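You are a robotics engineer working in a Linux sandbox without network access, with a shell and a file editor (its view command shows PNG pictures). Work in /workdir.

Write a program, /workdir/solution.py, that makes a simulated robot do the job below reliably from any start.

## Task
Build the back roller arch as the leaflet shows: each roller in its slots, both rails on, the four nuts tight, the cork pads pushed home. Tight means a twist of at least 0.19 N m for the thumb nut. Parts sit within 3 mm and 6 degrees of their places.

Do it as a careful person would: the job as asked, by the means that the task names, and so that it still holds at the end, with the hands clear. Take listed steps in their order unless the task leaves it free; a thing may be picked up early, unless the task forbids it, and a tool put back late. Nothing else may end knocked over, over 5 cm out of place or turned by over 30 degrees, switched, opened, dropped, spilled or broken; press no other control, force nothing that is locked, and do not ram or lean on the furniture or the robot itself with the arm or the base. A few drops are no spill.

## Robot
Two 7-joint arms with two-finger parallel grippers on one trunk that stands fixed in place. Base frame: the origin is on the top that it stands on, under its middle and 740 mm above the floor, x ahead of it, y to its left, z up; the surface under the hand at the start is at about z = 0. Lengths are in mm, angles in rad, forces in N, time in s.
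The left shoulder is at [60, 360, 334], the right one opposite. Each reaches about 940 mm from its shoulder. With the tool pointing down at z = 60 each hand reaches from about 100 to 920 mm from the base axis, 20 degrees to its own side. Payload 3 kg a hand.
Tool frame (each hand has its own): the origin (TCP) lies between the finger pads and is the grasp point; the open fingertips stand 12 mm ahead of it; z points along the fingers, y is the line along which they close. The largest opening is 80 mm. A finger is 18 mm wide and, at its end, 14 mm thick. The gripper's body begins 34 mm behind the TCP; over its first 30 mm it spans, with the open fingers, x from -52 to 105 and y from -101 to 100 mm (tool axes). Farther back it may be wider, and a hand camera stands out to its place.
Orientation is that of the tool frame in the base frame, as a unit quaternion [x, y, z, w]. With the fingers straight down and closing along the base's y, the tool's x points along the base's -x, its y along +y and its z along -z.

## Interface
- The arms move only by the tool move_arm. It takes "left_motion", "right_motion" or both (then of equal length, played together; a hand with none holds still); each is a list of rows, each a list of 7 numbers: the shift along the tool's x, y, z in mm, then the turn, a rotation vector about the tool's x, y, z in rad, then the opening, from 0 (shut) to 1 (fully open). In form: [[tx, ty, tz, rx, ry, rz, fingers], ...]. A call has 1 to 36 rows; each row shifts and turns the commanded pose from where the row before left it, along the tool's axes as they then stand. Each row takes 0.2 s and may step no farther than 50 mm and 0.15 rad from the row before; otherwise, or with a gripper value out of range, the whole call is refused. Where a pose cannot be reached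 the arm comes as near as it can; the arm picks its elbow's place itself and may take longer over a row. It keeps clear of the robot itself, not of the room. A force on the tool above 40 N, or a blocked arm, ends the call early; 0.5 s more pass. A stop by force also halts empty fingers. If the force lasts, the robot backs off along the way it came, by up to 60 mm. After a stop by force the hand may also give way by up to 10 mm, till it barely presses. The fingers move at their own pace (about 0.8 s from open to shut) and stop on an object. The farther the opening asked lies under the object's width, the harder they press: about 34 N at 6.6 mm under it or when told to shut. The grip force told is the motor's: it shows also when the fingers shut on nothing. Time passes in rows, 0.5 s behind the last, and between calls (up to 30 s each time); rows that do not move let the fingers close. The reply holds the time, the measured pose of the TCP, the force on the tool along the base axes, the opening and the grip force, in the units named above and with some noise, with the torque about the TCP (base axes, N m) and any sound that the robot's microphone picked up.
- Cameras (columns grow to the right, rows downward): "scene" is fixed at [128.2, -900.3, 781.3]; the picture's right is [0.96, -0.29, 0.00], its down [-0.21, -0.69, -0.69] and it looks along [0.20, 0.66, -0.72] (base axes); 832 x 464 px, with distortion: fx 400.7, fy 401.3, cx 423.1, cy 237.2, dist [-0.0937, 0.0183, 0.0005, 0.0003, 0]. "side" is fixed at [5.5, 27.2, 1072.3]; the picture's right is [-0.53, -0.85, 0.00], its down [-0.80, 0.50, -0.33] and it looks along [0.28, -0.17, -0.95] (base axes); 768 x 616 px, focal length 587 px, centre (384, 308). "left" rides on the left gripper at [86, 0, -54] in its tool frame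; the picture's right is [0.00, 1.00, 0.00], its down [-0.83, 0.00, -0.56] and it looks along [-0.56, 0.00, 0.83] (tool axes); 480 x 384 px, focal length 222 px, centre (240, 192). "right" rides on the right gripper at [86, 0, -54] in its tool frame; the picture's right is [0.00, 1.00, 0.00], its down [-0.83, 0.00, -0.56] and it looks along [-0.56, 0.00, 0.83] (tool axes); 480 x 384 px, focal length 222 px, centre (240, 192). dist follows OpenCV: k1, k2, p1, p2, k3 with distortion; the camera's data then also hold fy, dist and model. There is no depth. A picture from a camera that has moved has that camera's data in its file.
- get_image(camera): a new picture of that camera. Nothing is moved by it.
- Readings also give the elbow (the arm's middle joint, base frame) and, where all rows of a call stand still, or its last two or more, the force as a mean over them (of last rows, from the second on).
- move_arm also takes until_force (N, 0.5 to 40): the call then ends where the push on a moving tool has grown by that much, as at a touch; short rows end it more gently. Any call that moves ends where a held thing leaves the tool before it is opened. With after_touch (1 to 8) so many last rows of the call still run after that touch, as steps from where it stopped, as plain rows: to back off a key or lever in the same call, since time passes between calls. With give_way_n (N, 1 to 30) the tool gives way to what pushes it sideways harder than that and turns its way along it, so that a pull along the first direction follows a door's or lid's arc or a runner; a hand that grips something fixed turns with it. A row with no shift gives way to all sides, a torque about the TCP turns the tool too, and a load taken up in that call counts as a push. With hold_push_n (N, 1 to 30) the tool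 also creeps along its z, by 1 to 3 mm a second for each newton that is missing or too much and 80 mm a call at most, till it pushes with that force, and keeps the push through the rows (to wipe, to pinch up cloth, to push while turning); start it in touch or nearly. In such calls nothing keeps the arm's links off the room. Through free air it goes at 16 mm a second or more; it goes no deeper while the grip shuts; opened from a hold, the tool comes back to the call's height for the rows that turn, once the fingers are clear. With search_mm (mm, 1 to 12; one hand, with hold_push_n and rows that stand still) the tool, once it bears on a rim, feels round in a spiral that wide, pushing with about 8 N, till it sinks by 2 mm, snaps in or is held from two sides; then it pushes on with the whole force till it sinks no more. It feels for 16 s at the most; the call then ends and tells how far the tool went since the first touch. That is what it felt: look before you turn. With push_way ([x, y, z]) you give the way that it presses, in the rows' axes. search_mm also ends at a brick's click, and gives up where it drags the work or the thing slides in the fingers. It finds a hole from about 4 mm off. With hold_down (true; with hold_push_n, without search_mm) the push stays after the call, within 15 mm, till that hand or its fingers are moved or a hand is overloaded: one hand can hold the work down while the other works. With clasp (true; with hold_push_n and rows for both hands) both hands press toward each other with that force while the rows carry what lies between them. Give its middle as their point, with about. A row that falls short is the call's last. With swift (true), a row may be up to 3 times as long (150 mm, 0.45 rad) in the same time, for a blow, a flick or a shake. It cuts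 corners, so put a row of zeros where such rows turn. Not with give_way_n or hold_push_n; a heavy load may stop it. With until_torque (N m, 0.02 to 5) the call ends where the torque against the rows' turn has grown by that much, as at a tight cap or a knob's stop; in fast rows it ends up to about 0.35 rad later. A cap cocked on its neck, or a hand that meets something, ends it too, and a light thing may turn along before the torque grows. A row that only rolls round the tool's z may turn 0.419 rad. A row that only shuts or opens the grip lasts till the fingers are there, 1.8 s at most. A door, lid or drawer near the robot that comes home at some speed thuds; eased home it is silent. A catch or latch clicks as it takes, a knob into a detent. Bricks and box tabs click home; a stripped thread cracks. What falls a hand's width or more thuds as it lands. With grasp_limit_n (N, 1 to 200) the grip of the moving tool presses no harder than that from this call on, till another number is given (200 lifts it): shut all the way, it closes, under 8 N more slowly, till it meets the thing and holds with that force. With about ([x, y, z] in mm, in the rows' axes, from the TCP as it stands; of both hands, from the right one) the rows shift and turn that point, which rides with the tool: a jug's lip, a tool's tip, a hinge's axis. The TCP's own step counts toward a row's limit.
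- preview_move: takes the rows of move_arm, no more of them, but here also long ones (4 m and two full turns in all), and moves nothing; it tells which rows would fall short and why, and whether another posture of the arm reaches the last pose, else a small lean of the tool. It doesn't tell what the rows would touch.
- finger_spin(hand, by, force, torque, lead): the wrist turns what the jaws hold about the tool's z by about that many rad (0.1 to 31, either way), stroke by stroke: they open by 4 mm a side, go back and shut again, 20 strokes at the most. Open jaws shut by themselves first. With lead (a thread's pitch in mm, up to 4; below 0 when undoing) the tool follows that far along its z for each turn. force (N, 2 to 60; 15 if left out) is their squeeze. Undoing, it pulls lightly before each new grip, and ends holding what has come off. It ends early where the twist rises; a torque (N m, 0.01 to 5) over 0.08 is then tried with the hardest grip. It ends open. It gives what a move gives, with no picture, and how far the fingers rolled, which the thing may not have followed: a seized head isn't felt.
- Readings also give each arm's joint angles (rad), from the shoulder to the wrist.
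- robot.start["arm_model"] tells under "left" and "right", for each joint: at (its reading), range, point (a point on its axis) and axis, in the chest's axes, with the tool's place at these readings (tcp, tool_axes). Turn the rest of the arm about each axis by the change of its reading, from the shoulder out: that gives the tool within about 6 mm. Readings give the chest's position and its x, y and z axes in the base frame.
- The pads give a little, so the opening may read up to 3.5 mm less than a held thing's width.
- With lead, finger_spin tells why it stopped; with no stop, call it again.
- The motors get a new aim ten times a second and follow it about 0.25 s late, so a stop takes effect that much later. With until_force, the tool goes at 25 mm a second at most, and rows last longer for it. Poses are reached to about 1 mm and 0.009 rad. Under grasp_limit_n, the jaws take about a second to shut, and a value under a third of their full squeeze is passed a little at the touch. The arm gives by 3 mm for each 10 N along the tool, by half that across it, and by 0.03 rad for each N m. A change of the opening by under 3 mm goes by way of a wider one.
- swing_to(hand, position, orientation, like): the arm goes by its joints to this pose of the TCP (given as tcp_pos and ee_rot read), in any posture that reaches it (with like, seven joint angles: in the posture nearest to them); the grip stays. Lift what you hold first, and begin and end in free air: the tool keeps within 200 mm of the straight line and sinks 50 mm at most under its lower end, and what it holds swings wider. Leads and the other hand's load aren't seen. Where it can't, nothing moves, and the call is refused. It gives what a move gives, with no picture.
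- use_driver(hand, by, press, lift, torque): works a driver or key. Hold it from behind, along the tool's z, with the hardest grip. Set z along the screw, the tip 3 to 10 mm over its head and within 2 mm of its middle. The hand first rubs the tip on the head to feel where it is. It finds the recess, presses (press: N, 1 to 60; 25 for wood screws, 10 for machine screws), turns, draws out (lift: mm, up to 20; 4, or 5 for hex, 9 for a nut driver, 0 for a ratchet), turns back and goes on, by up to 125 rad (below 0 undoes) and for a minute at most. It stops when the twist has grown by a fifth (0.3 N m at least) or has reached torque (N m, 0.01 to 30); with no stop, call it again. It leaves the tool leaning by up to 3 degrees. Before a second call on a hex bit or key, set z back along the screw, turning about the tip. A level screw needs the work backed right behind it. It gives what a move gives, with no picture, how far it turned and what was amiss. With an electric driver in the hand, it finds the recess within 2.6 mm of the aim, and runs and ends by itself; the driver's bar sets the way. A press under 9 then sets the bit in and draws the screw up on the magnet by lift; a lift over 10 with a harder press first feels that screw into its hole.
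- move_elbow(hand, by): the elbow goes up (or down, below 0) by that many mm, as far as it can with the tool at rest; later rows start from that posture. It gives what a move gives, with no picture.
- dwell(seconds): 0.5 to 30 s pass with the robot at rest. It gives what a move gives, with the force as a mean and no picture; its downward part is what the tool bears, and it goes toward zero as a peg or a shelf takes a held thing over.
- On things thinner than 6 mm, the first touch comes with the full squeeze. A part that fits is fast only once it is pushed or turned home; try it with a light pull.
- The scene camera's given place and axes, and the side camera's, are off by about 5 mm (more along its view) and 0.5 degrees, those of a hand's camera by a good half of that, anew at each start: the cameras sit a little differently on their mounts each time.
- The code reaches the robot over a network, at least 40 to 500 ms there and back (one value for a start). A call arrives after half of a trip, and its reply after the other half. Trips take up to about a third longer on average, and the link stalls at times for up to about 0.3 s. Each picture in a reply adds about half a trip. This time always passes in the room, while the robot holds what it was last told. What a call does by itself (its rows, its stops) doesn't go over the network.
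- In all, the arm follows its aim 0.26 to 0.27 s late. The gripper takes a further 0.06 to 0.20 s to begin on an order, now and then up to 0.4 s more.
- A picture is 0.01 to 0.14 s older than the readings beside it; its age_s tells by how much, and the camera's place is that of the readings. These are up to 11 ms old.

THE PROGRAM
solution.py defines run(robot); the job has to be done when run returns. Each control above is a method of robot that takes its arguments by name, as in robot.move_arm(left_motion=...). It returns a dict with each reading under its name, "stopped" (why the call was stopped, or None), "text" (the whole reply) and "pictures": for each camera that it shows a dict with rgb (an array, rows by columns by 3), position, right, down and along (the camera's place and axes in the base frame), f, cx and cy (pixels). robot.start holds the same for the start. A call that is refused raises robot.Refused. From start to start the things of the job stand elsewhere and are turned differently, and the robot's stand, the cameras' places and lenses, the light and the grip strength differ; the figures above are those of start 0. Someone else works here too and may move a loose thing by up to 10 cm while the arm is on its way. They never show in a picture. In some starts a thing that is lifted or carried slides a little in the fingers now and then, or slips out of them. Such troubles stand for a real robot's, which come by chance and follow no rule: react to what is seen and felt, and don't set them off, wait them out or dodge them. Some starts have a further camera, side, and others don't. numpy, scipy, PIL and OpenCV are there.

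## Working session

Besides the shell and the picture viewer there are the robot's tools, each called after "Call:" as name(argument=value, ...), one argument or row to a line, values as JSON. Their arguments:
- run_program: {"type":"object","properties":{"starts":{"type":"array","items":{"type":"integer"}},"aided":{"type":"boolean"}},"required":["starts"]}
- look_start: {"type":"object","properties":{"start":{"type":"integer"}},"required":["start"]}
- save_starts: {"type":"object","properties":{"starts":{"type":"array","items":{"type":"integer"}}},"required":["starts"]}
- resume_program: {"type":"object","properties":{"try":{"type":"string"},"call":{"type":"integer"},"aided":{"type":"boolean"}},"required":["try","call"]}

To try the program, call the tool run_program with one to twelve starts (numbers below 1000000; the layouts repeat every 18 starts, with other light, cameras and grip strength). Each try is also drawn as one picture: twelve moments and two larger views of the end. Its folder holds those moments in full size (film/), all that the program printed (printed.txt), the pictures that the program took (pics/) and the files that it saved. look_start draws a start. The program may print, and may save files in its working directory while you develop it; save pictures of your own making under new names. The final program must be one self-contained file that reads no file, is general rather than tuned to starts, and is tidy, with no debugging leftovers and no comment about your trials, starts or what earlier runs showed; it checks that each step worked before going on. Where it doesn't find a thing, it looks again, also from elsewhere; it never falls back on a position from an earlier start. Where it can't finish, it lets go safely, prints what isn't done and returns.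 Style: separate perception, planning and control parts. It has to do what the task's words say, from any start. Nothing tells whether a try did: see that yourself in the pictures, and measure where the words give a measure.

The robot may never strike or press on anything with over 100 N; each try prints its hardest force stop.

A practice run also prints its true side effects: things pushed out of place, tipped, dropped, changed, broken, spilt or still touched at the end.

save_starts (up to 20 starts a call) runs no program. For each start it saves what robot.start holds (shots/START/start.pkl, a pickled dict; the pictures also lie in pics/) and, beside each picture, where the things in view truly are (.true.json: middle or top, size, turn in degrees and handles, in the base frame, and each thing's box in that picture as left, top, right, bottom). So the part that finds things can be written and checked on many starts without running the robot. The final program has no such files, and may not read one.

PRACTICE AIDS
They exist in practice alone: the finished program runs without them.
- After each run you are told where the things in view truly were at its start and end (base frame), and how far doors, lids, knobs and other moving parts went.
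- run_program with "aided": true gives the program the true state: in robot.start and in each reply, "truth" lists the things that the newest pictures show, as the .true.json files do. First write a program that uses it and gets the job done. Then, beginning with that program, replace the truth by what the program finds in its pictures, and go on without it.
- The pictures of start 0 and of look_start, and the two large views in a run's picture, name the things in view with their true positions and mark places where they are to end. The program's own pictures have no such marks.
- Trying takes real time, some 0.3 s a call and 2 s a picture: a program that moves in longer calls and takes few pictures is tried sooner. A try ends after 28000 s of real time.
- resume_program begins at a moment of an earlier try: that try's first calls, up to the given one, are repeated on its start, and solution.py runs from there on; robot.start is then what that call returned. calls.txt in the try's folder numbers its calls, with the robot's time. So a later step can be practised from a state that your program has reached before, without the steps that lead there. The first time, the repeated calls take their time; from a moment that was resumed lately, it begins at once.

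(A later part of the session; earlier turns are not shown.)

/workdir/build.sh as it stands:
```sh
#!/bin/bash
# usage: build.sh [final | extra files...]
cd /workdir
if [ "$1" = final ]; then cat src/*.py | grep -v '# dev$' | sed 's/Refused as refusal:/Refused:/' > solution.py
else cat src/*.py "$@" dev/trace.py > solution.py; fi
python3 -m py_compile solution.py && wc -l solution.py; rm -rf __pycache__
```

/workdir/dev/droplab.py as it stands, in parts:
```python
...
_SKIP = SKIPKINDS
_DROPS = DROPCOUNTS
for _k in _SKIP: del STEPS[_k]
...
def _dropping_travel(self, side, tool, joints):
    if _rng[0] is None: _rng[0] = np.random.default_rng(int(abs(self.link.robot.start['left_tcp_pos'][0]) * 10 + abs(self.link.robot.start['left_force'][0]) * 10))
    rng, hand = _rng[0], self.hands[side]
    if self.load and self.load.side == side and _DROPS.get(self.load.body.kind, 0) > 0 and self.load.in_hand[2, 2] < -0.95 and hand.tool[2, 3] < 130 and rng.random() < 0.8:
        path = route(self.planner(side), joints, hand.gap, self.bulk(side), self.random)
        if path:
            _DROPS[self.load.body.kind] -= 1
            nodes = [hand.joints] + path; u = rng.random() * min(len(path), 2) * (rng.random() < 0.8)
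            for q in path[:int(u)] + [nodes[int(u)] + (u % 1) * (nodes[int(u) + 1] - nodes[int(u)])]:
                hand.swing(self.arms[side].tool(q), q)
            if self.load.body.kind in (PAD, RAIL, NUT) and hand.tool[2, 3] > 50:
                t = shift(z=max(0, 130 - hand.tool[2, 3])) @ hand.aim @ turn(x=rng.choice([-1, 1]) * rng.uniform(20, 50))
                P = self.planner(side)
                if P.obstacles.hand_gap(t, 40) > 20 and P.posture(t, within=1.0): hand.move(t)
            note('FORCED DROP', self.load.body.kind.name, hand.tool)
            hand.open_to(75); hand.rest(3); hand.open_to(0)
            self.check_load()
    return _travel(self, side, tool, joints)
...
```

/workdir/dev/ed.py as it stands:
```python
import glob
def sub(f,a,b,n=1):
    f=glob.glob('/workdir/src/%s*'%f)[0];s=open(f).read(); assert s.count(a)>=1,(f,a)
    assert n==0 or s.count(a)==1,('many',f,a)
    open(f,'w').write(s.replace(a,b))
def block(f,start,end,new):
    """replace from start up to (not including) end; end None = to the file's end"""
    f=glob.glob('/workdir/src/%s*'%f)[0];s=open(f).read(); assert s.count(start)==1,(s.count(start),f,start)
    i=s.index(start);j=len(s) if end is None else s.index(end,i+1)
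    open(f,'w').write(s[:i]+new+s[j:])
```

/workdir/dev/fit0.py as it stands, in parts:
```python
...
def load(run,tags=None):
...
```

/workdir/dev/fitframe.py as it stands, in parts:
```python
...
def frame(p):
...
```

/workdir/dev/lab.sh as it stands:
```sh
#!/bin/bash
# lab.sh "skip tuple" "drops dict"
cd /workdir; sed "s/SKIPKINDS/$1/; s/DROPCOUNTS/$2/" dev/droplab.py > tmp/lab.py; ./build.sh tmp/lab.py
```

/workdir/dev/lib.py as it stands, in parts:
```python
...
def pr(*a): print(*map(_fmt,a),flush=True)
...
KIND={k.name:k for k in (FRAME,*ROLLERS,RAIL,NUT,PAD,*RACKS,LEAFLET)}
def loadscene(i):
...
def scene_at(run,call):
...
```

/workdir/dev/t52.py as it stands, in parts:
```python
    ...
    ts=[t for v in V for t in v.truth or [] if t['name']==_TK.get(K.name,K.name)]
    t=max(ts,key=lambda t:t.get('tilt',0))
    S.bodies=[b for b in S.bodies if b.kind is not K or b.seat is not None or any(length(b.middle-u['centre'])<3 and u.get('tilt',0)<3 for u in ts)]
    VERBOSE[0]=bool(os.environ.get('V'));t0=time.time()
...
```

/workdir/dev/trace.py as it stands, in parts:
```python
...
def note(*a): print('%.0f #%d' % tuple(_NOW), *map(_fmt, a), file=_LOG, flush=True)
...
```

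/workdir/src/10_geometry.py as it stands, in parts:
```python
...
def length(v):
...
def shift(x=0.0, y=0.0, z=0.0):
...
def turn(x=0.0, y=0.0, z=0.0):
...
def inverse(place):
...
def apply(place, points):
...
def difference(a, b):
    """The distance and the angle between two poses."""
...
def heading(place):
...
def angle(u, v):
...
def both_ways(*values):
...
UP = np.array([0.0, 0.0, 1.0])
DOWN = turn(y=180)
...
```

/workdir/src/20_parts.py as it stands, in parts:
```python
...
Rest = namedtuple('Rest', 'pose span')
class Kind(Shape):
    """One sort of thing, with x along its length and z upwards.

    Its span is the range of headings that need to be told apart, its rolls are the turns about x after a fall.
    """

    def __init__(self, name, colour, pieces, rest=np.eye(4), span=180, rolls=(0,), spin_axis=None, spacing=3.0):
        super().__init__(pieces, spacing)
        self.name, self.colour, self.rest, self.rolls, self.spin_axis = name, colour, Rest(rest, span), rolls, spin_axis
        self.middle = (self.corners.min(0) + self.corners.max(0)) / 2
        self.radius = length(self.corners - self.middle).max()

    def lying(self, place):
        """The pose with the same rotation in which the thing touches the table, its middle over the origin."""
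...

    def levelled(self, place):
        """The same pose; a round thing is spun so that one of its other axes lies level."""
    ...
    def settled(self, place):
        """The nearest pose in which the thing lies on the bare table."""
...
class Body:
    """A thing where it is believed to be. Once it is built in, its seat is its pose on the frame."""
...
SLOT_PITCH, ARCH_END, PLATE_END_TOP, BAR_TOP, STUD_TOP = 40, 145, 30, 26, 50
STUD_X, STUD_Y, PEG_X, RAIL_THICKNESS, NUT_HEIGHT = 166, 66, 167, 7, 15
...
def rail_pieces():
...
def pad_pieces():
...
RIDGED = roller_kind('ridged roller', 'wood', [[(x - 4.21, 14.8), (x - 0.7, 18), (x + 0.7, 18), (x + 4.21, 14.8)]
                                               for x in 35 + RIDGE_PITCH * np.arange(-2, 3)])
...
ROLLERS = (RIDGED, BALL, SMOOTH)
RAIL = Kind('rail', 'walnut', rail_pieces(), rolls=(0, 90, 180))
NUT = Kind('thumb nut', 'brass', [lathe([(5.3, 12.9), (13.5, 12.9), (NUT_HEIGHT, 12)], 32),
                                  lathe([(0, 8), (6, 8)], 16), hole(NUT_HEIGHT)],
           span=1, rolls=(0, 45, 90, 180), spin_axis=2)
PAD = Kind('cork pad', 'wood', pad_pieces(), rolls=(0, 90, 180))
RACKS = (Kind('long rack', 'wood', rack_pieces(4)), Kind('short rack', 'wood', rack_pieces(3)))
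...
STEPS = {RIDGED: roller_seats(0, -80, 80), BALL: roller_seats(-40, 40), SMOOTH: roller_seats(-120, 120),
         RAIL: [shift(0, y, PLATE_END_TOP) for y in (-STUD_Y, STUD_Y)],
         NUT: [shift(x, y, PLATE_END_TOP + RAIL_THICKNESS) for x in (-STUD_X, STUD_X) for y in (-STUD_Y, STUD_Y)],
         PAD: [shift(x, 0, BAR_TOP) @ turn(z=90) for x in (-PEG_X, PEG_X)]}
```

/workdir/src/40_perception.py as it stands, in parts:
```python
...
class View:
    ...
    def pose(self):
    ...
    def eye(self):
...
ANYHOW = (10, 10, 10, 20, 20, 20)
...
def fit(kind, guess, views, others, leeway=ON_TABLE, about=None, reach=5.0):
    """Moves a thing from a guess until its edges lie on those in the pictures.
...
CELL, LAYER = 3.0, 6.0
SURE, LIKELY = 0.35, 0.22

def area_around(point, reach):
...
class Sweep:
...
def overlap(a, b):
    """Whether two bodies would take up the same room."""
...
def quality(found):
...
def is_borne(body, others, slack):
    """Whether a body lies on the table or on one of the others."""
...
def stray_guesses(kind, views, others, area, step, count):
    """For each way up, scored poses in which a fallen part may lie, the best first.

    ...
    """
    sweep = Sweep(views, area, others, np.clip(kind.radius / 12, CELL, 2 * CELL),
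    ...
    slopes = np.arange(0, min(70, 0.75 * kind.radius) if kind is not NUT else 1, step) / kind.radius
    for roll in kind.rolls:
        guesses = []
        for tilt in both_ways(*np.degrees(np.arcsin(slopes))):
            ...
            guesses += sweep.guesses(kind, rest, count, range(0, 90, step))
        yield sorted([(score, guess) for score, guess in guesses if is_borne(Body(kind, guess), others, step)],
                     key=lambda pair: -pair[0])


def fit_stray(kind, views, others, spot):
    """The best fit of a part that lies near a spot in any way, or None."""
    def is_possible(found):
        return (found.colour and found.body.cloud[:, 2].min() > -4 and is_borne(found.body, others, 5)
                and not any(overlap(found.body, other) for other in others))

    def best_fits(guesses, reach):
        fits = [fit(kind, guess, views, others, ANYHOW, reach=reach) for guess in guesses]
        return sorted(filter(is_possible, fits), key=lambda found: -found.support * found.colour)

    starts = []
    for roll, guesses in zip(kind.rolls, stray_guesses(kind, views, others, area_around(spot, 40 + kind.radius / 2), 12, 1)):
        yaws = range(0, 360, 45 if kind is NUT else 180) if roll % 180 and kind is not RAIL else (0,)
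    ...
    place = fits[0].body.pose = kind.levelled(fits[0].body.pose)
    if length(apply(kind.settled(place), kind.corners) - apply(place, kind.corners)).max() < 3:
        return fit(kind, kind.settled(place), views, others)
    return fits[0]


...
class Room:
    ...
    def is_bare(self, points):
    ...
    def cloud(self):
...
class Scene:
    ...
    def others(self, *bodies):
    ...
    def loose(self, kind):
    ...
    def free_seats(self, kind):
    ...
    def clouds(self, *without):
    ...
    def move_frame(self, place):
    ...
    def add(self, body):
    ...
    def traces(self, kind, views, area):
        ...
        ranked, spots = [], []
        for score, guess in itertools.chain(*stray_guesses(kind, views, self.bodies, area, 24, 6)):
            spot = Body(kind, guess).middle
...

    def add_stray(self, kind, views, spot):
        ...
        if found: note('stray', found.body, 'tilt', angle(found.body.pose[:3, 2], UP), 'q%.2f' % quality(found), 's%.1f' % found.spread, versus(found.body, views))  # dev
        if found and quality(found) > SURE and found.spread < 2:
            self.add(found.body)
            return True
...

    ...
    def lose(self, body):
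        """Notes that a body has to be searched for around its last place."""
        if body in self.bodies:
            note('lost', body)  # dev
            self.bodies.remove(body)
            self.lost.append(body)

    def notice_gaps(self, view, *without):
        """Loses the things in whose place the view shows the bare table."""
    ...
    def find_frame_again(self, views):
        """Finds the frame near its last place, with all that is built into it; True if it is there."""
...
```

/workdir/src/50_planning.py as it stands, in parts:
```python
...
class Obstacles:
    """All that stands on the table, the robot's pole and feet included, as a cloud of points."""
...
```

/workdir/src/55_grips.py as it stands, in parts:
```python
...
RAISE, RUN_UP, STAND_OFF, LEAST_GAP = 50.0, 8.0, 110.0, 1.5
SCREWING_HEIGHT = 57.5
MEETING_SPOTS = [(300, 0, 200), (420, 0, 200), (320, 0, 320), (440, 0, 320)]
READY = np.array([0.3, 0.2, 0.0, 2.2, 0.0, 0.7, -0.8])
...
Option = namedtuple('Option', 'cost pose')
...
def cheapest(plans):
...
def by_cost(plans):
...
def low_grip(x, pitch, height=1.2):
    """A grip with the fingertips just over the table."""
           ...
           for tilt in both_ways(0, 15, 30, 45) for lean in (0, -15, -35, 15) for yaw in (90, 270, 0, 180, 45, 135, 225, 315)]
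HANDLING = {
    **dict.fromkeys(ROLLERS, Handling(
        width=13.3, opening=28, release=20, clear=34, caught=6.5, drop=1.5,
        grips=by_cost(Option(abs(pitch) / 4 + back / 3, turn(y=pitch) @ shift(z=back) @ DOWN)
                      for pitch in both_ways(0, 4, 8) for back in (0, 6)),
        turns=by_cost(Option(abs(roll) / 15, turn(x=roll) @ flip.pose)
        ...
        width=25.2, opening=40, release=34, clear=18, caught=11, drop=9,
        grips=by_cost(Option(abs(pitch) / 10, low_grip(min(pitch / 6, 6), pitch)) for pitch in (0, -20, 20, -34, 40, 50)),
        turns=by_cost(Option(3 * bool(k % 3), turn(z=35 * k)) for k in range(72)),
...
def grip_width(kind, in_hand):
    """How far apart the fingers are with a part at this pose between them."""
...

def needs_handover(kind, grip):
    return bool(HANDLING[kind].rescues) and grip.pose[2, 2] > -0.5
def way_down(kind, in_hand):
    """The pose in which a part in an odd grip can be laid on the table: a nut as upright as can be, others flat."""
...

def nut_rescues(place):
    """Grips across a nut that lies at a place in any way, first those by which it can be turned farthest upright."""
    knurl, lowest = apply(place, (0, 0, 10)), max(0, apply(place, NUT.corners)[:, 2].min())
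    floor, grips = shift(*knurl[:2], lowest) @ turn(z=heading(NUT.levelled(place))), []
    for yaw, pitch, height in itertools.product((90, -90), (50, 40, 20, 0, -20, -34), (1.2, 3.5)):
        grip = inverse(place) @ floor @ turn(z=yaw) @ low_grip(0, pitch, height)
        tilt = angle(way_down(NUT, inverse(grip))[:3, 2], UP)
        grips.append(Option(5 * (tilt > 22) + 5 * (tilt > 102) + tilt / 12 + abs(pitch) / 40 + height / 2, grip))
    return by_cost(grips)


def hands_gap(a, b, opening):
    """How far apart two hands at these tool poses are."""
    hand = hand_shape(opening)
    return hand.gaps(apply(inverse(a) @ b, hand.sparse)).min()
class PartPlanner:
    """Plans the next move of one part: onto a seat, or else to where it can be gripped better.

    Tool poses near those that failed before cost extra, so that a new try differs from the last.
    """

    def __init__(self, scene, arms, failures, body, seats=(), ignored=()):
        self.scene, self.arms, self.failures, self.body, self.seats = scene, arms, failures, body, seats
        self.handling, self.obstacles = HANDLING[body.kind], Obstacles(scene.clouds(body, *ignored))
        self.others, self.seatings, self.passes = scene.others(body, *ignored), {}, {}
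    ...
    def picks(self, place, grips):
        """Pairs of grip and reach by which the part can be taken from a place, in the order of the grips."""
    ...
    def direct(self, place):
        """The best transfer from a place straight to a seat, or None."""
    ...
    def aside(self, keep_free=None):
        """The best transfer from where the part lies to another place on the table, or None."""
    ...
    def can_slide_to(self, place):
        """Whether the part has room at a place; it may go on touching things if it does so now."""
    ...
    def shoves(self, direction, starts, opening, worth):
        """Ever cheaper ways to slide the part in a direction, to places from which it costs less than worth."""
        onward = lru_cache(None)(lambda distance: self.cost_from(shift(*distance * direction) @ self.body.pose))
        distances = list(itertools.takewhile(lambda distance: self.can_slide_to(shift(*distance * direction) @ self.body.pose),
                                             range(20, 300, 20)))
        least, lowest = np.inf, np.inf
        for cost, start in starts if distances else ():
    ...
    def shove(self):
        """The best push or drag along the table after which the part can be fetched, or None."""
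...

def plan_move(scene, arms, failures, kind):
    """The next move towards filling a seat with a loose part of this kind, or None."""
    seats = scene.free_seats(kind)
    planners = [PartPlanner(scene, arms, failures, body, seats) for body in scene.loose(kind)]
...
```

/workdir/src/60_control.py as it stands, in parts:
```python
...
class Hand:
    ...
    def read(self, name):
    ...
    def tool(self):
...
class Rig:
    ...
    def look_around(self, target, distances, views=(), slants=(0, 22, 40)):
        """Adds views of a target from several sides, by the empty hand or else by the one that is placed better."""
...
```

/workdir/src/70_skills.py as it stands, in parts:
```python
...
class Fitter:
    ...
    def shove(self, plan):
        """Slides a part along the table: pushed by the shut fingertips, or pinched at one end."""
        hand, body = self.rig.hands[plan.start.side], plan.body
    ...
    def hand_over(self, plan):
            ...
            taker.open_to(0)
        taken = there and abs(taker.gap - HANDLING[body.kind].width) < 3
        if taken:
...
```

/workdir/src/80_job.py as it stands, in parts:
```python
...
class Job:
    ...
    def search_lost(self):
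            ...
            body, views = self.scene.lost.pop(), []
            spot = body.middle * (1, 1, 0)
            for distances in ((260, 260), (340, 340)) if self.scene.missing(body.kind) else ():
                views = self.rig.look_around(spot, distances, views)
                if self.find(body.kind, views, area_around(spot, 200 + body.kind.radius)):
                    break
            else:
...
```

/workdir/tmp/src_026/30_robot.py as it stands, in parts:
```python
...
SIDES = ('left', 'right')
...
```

```bash
cd /workdir/dev && python3 - <<'E'
from ed import *
sub('20',"""    Its span is the range of headings that need to be told apart, its rolls are the turns about x after a fall.
    \"\"\"

    def __init__(self, name, colour, pieces, rest=np.eye(4), span=180, rolls=(0,), spin_axis=None, spacing=3.0):
        super().__init__(pieces, spacing)
        self.name, self.colour, self.rest, self.rolls, self.spin_axis = name, colour, Rest(rest, span), rolls, spin_axis
""","""    Its span is the range of headings that need to be told apart. After a fall it is turned about x:
    by one of its rolls on the bare table, or by about one of its leans against something.
    \"\"\"

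    def __init__(self, name, colour, pieces, rest=np.eye(4), span=180, rolls=(0,), leans=(), spin_axis=None,
                 spacing=3.0):
        super().__init__(pieces, spacing)
        self.name, self.colour, self.rest = name, colour, Rest(rest, span)
        self.rolls, self.leans, self.spin_axis = rolls, leans, spin_axis
""")
sub('20',"rail_pieces(), rolls=(0, 90, 180))","rail_pieces(), rolls=(0, 90, 180), leans=(25, 55, 125, 155))")
sub('40',"    for roll in kind.rolls:\n        guesses = []","    for roll in kind.rolls + kind.leans:\n        guesses = []")
sub('40',"""        yield sorted([(score, guess) for score, guess in guesses if is_borne(Body(kind, guess), others, step)],
                     key=lambda pair: -pair[0])""","""        yield roll, sorted([(score, guess) for score, guess in guesses if is_borne(Body(kind, guess), others, step)],
                           key=lambda pair: -pair[0])""")
sub('40',"""    \"\"\"For each way up, scored poses in which a fallen part may lie, the best first.""","""    \"\"\"Each way up in which a fallen part may lie, with scored poses for it, the best first.""")
sub('40',"zip(kind.rolls, stray_guesses(kind, views, others, area_around(spot, 40 + kind.radius / 2), 12, 1)):","stray_guesses(kind, views, others, area_around(spot, 40 + kind.radius / 2), 12, 1):")
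sub('40',"""        for score, guess in itertools.chain(*stray_guesses(kind, views, self.bodies, area, 24, 6)):""","""        for score, guess in sum(dict(stray_guesses(kind, views, self.bodies, area, 24, 6)).values(), []):""")
E
head -8 lib.py; python3 t52.py rail 028_start110:90 028_start110:168 028_start110:254 028_start110:398 028_start102:115 028_start102:186
```

```text
import os
os.environ['OMP_NUM_THREADS']='1';os.environ['OPENBLAS_NUM_THREADS']='1'
import glob,sys,pickle,time,json
sys.path.insert(0,'/workdir/tmp')
from mont import mont
for _f in sorted(glob.glob('/workdir/src/*.py')): exec(compile(open(_f).read(),_f,'exec'))
np.set_printoptions(precision=2,suppress=True,linewidth=170)
VERBOSE=[False]
028_start110:90 [421.  -6.  50.] [420.00 27.00 28.00] 5 [rail<428.9 26.1 3.3|-95.0 0.0 20.6> tilt 20.63 q 0.79 0.79 0.85 ERR [-0.2 -0.1 -0.3] yaw 0.0 tilt 21] 9.28
028_start110:168 [420.  48.  26.] [420.00 27.00 28.00] 6 [rail<428.9 26.2 3.3|-95.0 0.1 20.7> tilt 20.73 q 0.73 0.73 0.89 ERR [-0.3 -0.1 -0.4] yaw 0.0 tilt 21] 7.83
028_start110:254 [426. 114.  33.] [420.00 27.00 28.00] 6 [rail<391.7 18.4 30.4|88.3 -0.1 0.1> tilt 0.09 q 0.72 0.72 0.99 ERR [-0.3  0.3  0.4] yaw 0.3 tilt 0] 7.57
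028_start110:398 [390. -18.  97.] [420.00 27.00 28.00] 6 [rail<428.7 25.9 3.4|-95.1 0.2 20.8> tilt 20.77 q 0.77 0.77 0.87 ERR [-0.4 -0.4 -0.3] yaw -0.1 tilt 21] 7.67
028_start102:115 [ 400. -217.    9.] [391.00 -168.00 24.00] 5 [rail<409.9 -167.3 40.5|90.9 0.5 48.6> tilt 131.42 q 0.52 0.52 0.96 ERR [-0.6  0.3 -0.7] yaw -0.1 tilt 131] 7.96
028_start102:186 [ 390. -204.   56.] [391.00 -168.00 24.00] 6 [rail<409.9 -167.3 40.1|90.9 0.6 48.8> tilt 131.21 q 0.51 0.51 0.96 ERR [-0.6  0.2 -1. ] yaw -0.1 tilt 131] 8.05
```

```bash
cd /workdir/dev && python3 - <<'E'
from ed import *
sub('20',"pad_pieces(), rolls=(0, 90, 180))","pad_pieces(), rolls=(0, 90, 180), leans=(45, 135))")
sub('20',"rolls=(0, 45, 90, 180), spin_axis=2)","rolls=(0, 45, 90, 180), leans=(135,), spin_axis=2)")
sub('40',"""    def best_fits(guesses, reach):
        fits = [fit(kind, guess, views, others, ANYHOW, reach=reach) for guess in guesses]
        return sorted(filter(is_possible, fits), key=lambda found: -found.support * found.colour)
""","""    def best_fits(guesses, reach):
        fits = [fit(kind, guess, views, others, ANYHOW, reach=reach) for guess in guesses]
        return sorted(filter(merit, fits), key=merit, reverse=True)
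""")
sub('40',"""    def is_possible(found):
        return (found.colour and found.body.cloud[:, 2].min() > -4 and is_borne(found.body, others, 5)
                and not any(overlap(found.body, other) for other in others))
""","""    def merit(found):
        possible = (found.colour and found.body.cloud[:, 2].min() > -4 and is_borne(found.body, others, 5)
                    and not any(overlap(found.body, other) for other in others))
        return found.support * found.colour if possible else 0
""")
sub('40',"""    if length(apply(kind.settled(place), kind.corners) - apply(place, kind.corners)).max() < 3:
        return fit(kind, kind.settled(place), views, others)
    return fits[0]
""","""    on_table = fit(kind, kind.settled(place), views, others)
    apart = length(apply(kind.settled(place), kind.corners) - apply(place, kind.corners)).max()
    return on_table if apart < 3 or merit(on_table) > 0.85 * merit(fits[0]) else fits[0]
""")
sub('40',"SURE, LIKELY = 0.35, 0.22","CERTAIN, SURE, LIKELY = 0.5, 0.35, 0.22")
sub('40',"""        \"\"\"Adds a part that lies near a spot in any way; False if there is none.\"\"\"""","""        \"\"\"Adds a part that lies near a spot in any way; False if there is none. Clutter may look like one.\"\"\"""")
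sub('40',"        if found and quality(found) > SURE and found.spread < 2:\n            self.add(found.body)","        if found and found.spread < 2 and quality(found) > (SURE if self.room.is_bare(found.body.middle) else CERTAIN):\n            self.add(found.body)")
E
sed -i "s/    t=max(ts,key=lambda t:t.get('tilt',0))/    t=min(ts,key=lambda t:length(spots[0]-t['centre'])-t.get('tilt',0))/; s/<3 and u.get('tilt',0)<3 for/<3 and length(np.subtract(u['centre'],t['centre']))>3 for/" t52.py; python3 t52.py "thumb nut" 028_start106:204 028_start106:451 028_start104:384 028_start104:633 028_start110:689; python3 t47.py | grep "stray\|026"
```

```text
028_start106:204 [ 427. -226.   11.] [425.00 -225.00 8.00] 2 [thumb nut<424.8 -225.0 0.1|65.5 -0.0 0.0> tilt 0.00 q 0.56 0.56 0.83 ERR [-0.2 -0.  -0.4] yaw 0.0 tilt 0] 1.13
028_start106:451 [326.  57.  13.] [323.00 57.00 13.00] 5 [thumb nut<316.3 58.8 12.9|74.4 0.0 90.0> tilt 90.00 q 0.55 0.55 0.88 ERR [ 0.5 -0.2 -0.1] yaw 0.0 tilt 90] 2.24
028_start104:384 [ 509. -421.   11.] [511.00 -416.00 8.00] 5 [thumb nut<510.9 -416.3 15.0|141.4 0.0 0.0> tilt 180.00 q 0.70 0.70 0.93 ERR [-0.1 -0.3 -0.5] yaw 0.0 tilt 180] 2.16
028_start104:633 [ 487. -585.   13.] [486.00 -579.00 13.00] 5 [thumb nut<486.9 -571.7 12.9|-9.2 -0.0 90.0> tilt 90.00 q 0.49 0.49 0.90 ERR [-0.3 -0.1 -0.1] yaw 0.0 tilt 90] 1.34
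028_start110:689 [482.  92.  13.] [481.00 94.00 13.00] 5 [thumb nut<486.9 89.2 12.9|-128.4 0.0 90.0> tilt 90.00 q 0.50 0.50 0.91 ERR [ 0.  -0.2 -0.1] yaw 0.0 tilt 90] 1.39
026_start82 [ 428. -376.   11.] 45 2
stray thumb nut<423.0 -374.9 5.7|72.2 0.0 45.0> tilt 45.00 q0.70 s0.2 ERR [ 0.  -0.5 -0. ] yaw 0.0 tilt 45
026_start91 [ 157. -263.   13.] 90 3
stray thumb nut<162.1 -268.4 12.9|-132.7 0.0 90.0> tilt 90.00 q0.64 s0.2 ERR [-0.4 -0.3 -0.1] yaw 0.0 tilt 90
026_start94 [ 190. -123.    8.] 180 2
stray thumb nut<190.1 -123.2 15.0|117.6 0.0 0.0> tilt 180.00 q0.71 s0.1 ERR [ 0.1 -0.2 -0.5] yaw 0.0 tilt 180
026_start81 [ 405. -327.   38.] 153 4
stray thumb nut<408.5 -327.0 45.5|79.8 0.0 26.7> tilt 153.29 q0.53 s0.3 ERR [0.2 0.6 0.8] yaw 0.0 tilt 153
026_start81 [ 420. -440.   11.] 45 2
stray thumb nut<418.1 -434.9 5.7|18.1 0.0 45.0> tilt 45.00 q0.54 s0.2 ERR [-0.2  0.  -0. ] yaw 0.0 tilt 45
```

```bash
cd /workdir && grep -n -A8 "^def as_balls\|^def ball_gaps" src/*.py | cut -d- -f2- | head -30; sed -n '/^class Obstacles/,/^class ArmPlanner/p' src/50_planning.py; grep -n "grip_width" src/*
```

```text
src/50_planning.py:44:def ball_gaps(these, those):
45-    """The least gap between two sets of balls, each (..., count, 4)."""
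46-    these, those = these[..., :, None, :], those[..., None, :, :]
47-    return (length(these[..., :3] - those[..., :3]) - these[..., 3] - those[..., 3]).min((-1, -2))
48-
49-
src/50_planning.py:50:def as_balls(points):
51-    return np.c_[points, np.zeros(len(points))]
52-
53-
54-class ArmPlanner:
55-    """Finds postures and paths for one arm while the other one stands still."""
56-
57-    def __init__(self, arm, joints, obstacles, other_arm, other_joints):
58-        self.arm, self.joints, self.obstacles = arm, joints, obstacles
class Obstacles:
    """All that stands on the table, the robot's pole and feet included, as a cloud of points."""

    def __init__(self, clouds):
        points = np.vstack([ball[:3] + ball[3] * GLOBE for ball in POLE] + mirrored([COLLAR], 1) + clouds)
        self.tree = cKDTree(points, balanced_tree=False)
        self.by_y = np.ascontiguousarray(points[np.argsort(points[:, 1])].T, np.float32)

    def gaps(self, points, reach=FAR):
        """How far each point is from the nearest obstacle, the table aside, up to a reach."""
        return np.minimum(self.tree.query(points, distance_upper_bound=reach)[0], reach)

    def hand_gap(self, tool, opening, reach=FAR):
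        """How far the hand is from the nearest obstacle, the table aside, up to a reach."""
        hand, gap = hand_shape(round(opening)), reach
        corners = apply(tool, hand.corners)
        low, high = np.float32(corners.min(0) - reach), np.float32(corners.max(0) + reach)
        near = self.by_y[:, slice(*np.searchsorted(self.by_y[1], (low[1], high[1])))]
        near = near[:, (near[2] > low[2]) & (near[2] < high[2]) & (near[0] > low[0]) & (near[0] < high[0])]
        near = tool[:3, :3].T @ (near - tool[:3, 3:])
        for piece, planes in zip(hand.pieces, hand.planes):
            some = near
            for axis, (low, high) in enumerate(zip(piece.min(0) - gap, piece.max(0) + gap)):
                some = some[:, (some[axis] > low) & (some[axis] < high)]
            gap = (planes[:, :3] @ some + planes[:, 3:]).max(0).min(initial=gap)
            if gap < 0:
                break
        return gap


def hand_floor(tool, opening):
    """The height of the hand's lowest point."""
    return apply(tool, hand_shape(round(opening)).corners)[:, 2].min()


def ball_gaps(these, those):
    """The least gap between two sets of balls, each (..., count, 4)."""
    these, those = these[..., :, None, :], those[..., None, :, :]
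    return (length(these[..., :3] - those[..., :3]) - these[..., 3] - those[..., 3]).min((-1, -2))


def as_balls(points):
    return np.c_[points, np.zeros(len(points))]


class ArmPlanner:
src/55_grips.py:107:def grip_width(kind, in_hand):
src/60_control.py:154:            if self.hands[side].gap < grip_width(body.kind, in_hand) - 3:
src/70_skills.py:79:        if not there or abs(hand.gap - grip_width(body.kind, inverse(tool) @ body.pose)) > 3:
```

```bash
cd /workdir/dev && python3 - <<'E'
from ed import *
block('55','def grip_width(','def needs_handover(','''def is_held(kind, in_hand, gap):
    """Whether the gap between the fingers fits a part at this pose in them. A nut that is taken aslant may turn."""
    handling, sideways = HANDLING[kind], abs(in_hand[1, 2])
    if kind is NUT and sideways > 0.3:
        return gap > NUT_HEIGHT / 3
    return abs(gap - (handling.thickness if handling.rescues and sideways > 0.7 else handling.width)) < 3


''')
sub('60',"if self.hands[side].gap < grip_width(body.kind, in_hand) - 3:","if not is_held(body.kind, in_hand, self.hands[side].gap):")
sub('70',"if not there or abs(hand.gap - grip_width(body.kind, inverse(tool) @ body.pose)) > 3:","if not there or not is_held(body.kind, inverse(tool) @ body.pose, hand.gap):")
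sub('70',"taken = there and abs(taker.gap - HANDLING[body.kind].width) < 3","taken = there and is_held(body.kind, inverse(tool) @ body.pose, taker.gap)")
block('55','def nut_rescues(','def hands_gap(','''def nut_rescues(place):
    """Grips on a nut that lies at a place in any way, first those by which it can be turned farthest upright."""
    knurl, lowest = apply(place, (0, 0, 10)), max(0, apply(place, NUT.corners)[:, 2].min())
    floor, grips = shift(*knurl[:2], lowest) @ turn(z=heading(NUT.levelled(place))), []
    skews = both_ways(0, 15, 40, 65, 90) if abs(place[2, 2]) < 0.98 else (0,)
    for yaw, skew, pitch, height in itertools.product((90, -90), skews, NUT_PITCHES, (1.2, 3.5)):
        grip = inverse(place) @ floor @ turn(z=yaw + skew) @ low_grip(0, pitch, height)
        tilt = angle(way_down(NUT, inverse(grip))[:3, 2], UP)
        regrips = (tilt > 22) + (tilt > 102) + (15 < abs(skew) < 90)
        grips.append(Option(5 * regrips + tilt / 12 + abs(pitch) / 40 + height / 2, grip))
    return by_cost(grips)


''')
sub('55',"SCREWING_HEIGHT = 57.5\n","SCREWING_HEIGHT, NUT_PITCHES = 57.5, (0, -20, 20, 30, -34, 40, 50)\n")
sub('55',"for pitch in (0, -20, 20, -34, 40, 50)),","for pitch in NUT_PITCHES),")
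sub('55',"HANDLING = {\n","""HANDLING = {
""")
sub('55','''    Tool poses near those that failed before cost extra, so that a new try differs from the last.
    """

''','''    Tool poses near those that failed before cost extra, so that a new try differs from the last.
    """
    DISTANCES = range(20, 300, 20)

''')
sub('55',"HANDLING[body.kind], Obstacles(scene.clouds(body, *ignored))","HANDLING.get(body.kind), Obstacles(scene.clouds(body, *ignored))")
sub('55','''        onward = lru_cache(None)(lambda distance: self.cost_from(shift(*distance * direction) @ self.body.pose))
        distances = list(itertools.takewhile(lambda distance: self.can_slide_to(shift(*distance * direction) @ self.body.pose),
                                             range(20, 300, 20)))
''','''        places = {distance: shift(*distance * direction) @ self.body.pose for distance in self.DISTANCES}
        distances = list(itertools.takewhile(lambda distance: self.can_slide_to(places[distance]), places))
        onward = lru_cache(None)(lambda distance: self.cost_from(places[distance]))
''')
sub('55','''def plan_move(scene, arms, failures, kind):
    """The next move towards filling a seat with a loose part of this kind, or None."""
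''','''class FramePlanner(PartPlanner):
    """Plans to drag the whole frame by its middle roller, away from a part that has fallen too close to it."""
    DISTANCES = range(30, 160, 30)

    def __init__(self, scene, arms, failures, kind):
        self.kind, self.built_in = kind, [body for body in scene.bodies if body.seat is not None]
        super().__init__(scene, arms, failures, scene.frame, ignored=self.built_in)

    def cost_from(self, place):
        """What it would cost to fetch the part with the frame at a place."""
        home = self.body.pose
        self.scene.move_frame(place)
        plan = plan_fetch(self.scene, self.arms, self.failures, self.kind)
        self.scene.move_frame(home)
        return plan.cost if plan else np.inf

    def drag(self, worth):
        """The best drag after which it costs less than worth to fetch the part, or None."""
        pinches = [Option(cost, body.pose @ twist @ DOWN) for body in self.built_in if body.seat is MIDDLE_SEAT
                   for cost, twist in HANDLING[body.kind].turns[:6]]
        return cheapest(way for sign in (1, -1)
                        for way in self.shoves(sign * self.body.pose[:3, 1], pinches, HANDLING[RIDGED].release, worth))


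def plan_move(scene, arms, failures, kind):
    """The next move towards filling a seat with a loose part of this kind, or None."""
    best = plan_fetch(scene, arms, failures, kind)
    if not best or best.cost > 30:
        best = cheapest([best, FramePlanner(scene, arms, failures, kind).drag(best.cost if best else np.inf)])
    return best


def plan_fetch(scene, arms, failures, kind):
    """The same, with the frame left where it is."""
''')
sub('20','''         PAD: [shift(x, 0, BAR_TOP) @ turn(z=90) for x in (-PEG_X, PEG_X)]}
''','''         PAD: [shift(x, 0, BAR_TOP) @ turn(z=90) for x in (-PEG_X, PEG_X)]}
MIDDLE_SEAT = STEPS[RIDGED][0]
''')
E
cat > t53.py <<'E'
from lib import *
# re-plan the saved hard cases
def show(p):
    if p is None: return 'None'
    return '%s %s %.0f'%(type(p).__name__,p.body.kind.name,p.cost)+(' way %s'%p.way.round() if isinstance(p,Shove) else '')
for a in sys.argv[1:]:
    if ':' in a:
        run,c,name=a.split(':');S=scene_at(run,int(c));arms=loadscene(0)[1];K=[k for k in STEPS if name in k.name][0]
        for k in ROLLERS:
            for b,seat in zip(S.loose(k),S.free_seats(k)): b.seat=seat
        S.move_frame(S.frame.pose)
    else:
        i,L,name=pickle.load(open(a,'rb'));S,arms=loadscene(i);S.bodies=[];K=KIND[name]
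        for n,p,s in L:
            b=Body(KIND[n],p);S.bodies.append(b)
            if s is not None: b.seat=[q for q in STEPS[b.kind] if np.allclose(q,s)][0]
        S.frame=S.bodies[0]
    t0=time.time();p=plan_move(S,arms,{s:[] for s in SIDES},K);print(a.split('/')[-1],show(p),'%.0fs'%(time.time()-t0),flush=True)
E
(python3 t53.py 028_start106:706:nut 028_start110:1237:nut 028_start110:1272:nut $(ls ../tmp/n*_*.pkl | head -4) > /tmp/a.txt 2>&1 & python3 t53.py $(ls ../tmp/n*_*.pkl | tail -n +5) > /tmp/b.txt 2>&1; wait); cat /tmp/a.txt /tmp/b.txt
```

```text
028_start106:706:nut Shove frame 15 way [-30.  -1.  -0.] 26s
028_start110:1237:nut Transfer thumb nut 24 15s
028_start110:1272:nut Transfer thumb nut 24 10s
n1_1_nut180.pkl None 41s
n1_2_pad0.pkl Shove frame 17 way [-90.   1.  -0.] 18s
n1_32_ler0.pkl None 14s
n1_36_nut90.pkl Transfer thumb nut 26 15s
n1_38_pad90.pkl Shove frame 27 way [60.  0. -0.] 15s
n1_44_nut90.pkl Shove frame 21 way [60. -3.  0.] 29s
n1_57_ail90.pkl Shove frame 21 way [90.  1. -0.] 24s
n1_62_ler0.pkl None 25s
n1_66_ler0.pkl None 6s
n2_24_ail0.pkl Shove frame 15 way [-90.  -3.   0.] 32s
n2_51_ler0.pkl None 34s
Traceback (most recent call last):
  File "/workdir/dev/t53.py", line 13, in <module>
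    i,L,name=pickle.load(open(a,'rb'));S,arms=loadscene(i);S.bodies=[];K=KIND[name]
    ^^^^^^^^
ValueError: too many values to unpack (expected 3)
```

```bash
cd /workdir/tmp && python3 -c "
import cv2,numpy as np
ims=[cv2.imread(f'n{t}.png') for t in ('1_32_ler0','1_62_ler0','1_66_ler0','2_51_ler0','1_1_nut180')];ims.append(ims[-1]*0)
cv2.imwrite('m.png',np.vstack([np.hstack(ims[i:i+2]) for i in (0,2,4)]))"
```

```text
(no output)
```

View /workdir/tmp/m.png

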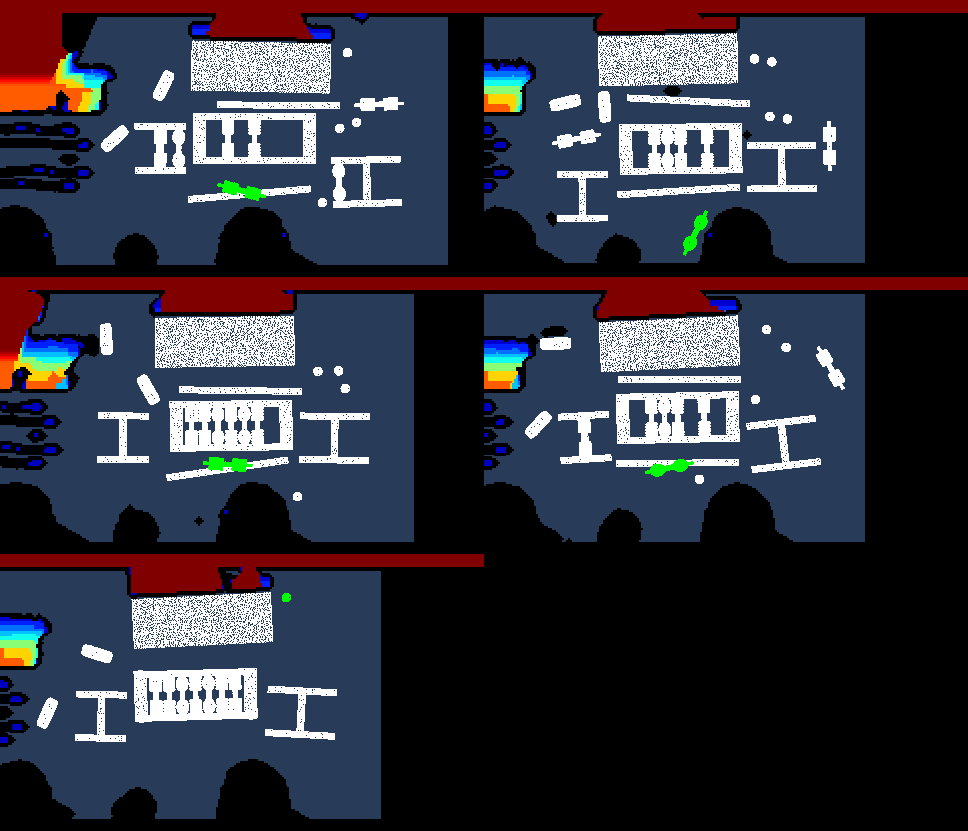

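```bash
cd /workdir/dev && cat >> lib.py <<'E'
def hardcase(a):
    i,L,name=pickle.load(open(a,'rb'));S,arms=loadscene(i);S.bodies=[];K=KIND[name]
    for n,p,s in L:
        b=Body(KIND[n],p);S.bodies.append(b)
        if s is not None: b.seat=[q for q in STEPS[b.kind] if np.allclose(q,s)][0]
    S.frame=S.bodies[0];return S,arms,K
def show(p):
    if p is None: return 'None'
    return '%s %s %.0f'%(type(p).__name__,p.body.kind.name,p.cost)+(' way %s'%p.way.round() if isinstance(p,Shove) else '')
E
python3 - <<'E'
from lib import *
for t in ('1_32_ler0','1_62_ler0','1_66_ler0','2_51_ler0'):
    S,arms,K=hardcase(f'../tmp/n{t}.pkl');F={s:[] for s in SIDES};b=S.loose(K)[0]
    mov=[o for k in STEPS for o in S.loose(k) if o is not b]
    P=PartPlanner(S,arms,F,b,S.free_seats(K),ignored=mov)
    pr(t,b,show(P.direct(b.pose)),show(P.shove()),show(P.aside()))
    r=min(S.loose(RAIL),key=lambda r:length(r.middle-b.middle));Q=PartPlanner(S,arms,F,r)
    pr('   rail',r,len(list(Q.picks(r.pose,Q.handling.grips))),show(Q.aside()))
E
```

```text
1_32_ler0 ridged roller<198.8 -318.7 18.0|-104.3 0.0 0.0> None Shove ridged roller 33 way [ 6. 80.  0.] None
   rail rail<188.1 -342.1 0.0|-85.1 -0.0 0.0> 0 None
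1_62_ler0 ball roller<70.6 -227.0 18.0|152.7 0.0 0.0> None None None
   rail rail<197.6 -176.7 0.0|-86.4 0.0 0.0> 45 Transfer rail 10
1_66_ler0 smooth roller<208.4 -276.1 18.1|-93.1 0.0 0.0> None None None
   rail rail<194.9 -275.4 0.0|-81.6 0.0 -0.0> 0 None
2_51_ler0 ball roller<198.2 -147.4 18.0|-78.3 0.0 0.0> Transfer ball roller 6 Shove ball roller 20 way [-39.  -8.  -0.] Transfer ball roller 12
   rail rail<212.6 -172.5 0.0|-89.6 0.0 -0.0> 46 None
```

```bash
cd /workdir/dev && python3 - <<'E'
from ed import *
sub('70','''        """Slides a part along the table: pushed by the shut fingertips, or pinched at one end."""''','''        """Slides a thing along the table, pushed by the shut fingertips or pinched between them."""''')
sub('40','''        if body in self.bodies:
            note('lost', body)  # dev
            self.bodies.remove(body)
            self.lost.append(body)
''','''        if body in self.bodies:
            note('lost', body)  # dev
            self.lost.append(body)
            self.bodies = [self.frame, *self.others(self.frame, body)]
            self.move_frame(self.frame.pose)
''')
sub('80','''            spot = body.middle * (1, 1, 0)
            for distances''','''            spot = body.middle * (1, 1, 0)
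            if body is self.scene.frame:
                self.in_doubt |= not self.scene.find_frame_again(self.rig.look_around(spot, (330, 330)))
                continue
            for distances''')
E
cat >> droplab.py <<'E'
_plan_move = plan_move
_DRAGS = list(DRAGKINDS)
def plan_move(scene, arms, failures, kind):
    if kind in _DRAGS:
        _DRAGS.remove(kind)
        P = FramePlanner(scene, arms, failures, kind); home = scene.frame.pose
        P.cost_from = lambda place: abs(difference(place, home)[0] - 60) / 5
        if plan := P.drag(100): return plan
    return _plan_move(scene, arms, failures, kind)
E
sed -i 's|s/DROPCOUNTS/$2/|s/DROPCOUNTS/$2/; s/DRAGKINDS/${3:-()}/|' lab.sh
python3 - <<'E'
import re
p='/workdir/dev/droplab.py';s=open(p).read()
s=s.replace("if self.load.body.kind in (PAD, RAIL, NUT) and hand.tool[2, 3] > 50:","if self.load.body.kind in (PAD, NUT) and hand.tool[2, 3] > 50 and rng.random() < 0.6:")
s=s.replace("max(0, 130 - hand.tool[2, 3])","max(0, 110 - hand.tool[2, 3])")
open(p,'w').write(s)
E
cd ..; dev/lab.sh "(NUT,)" "{PAD: 3, RAIL: 2, RIDGED: 1, BALL: 1, SMOOTH: 1}" "(BALL, PAD)"
```

```text
2757 solution.py
```

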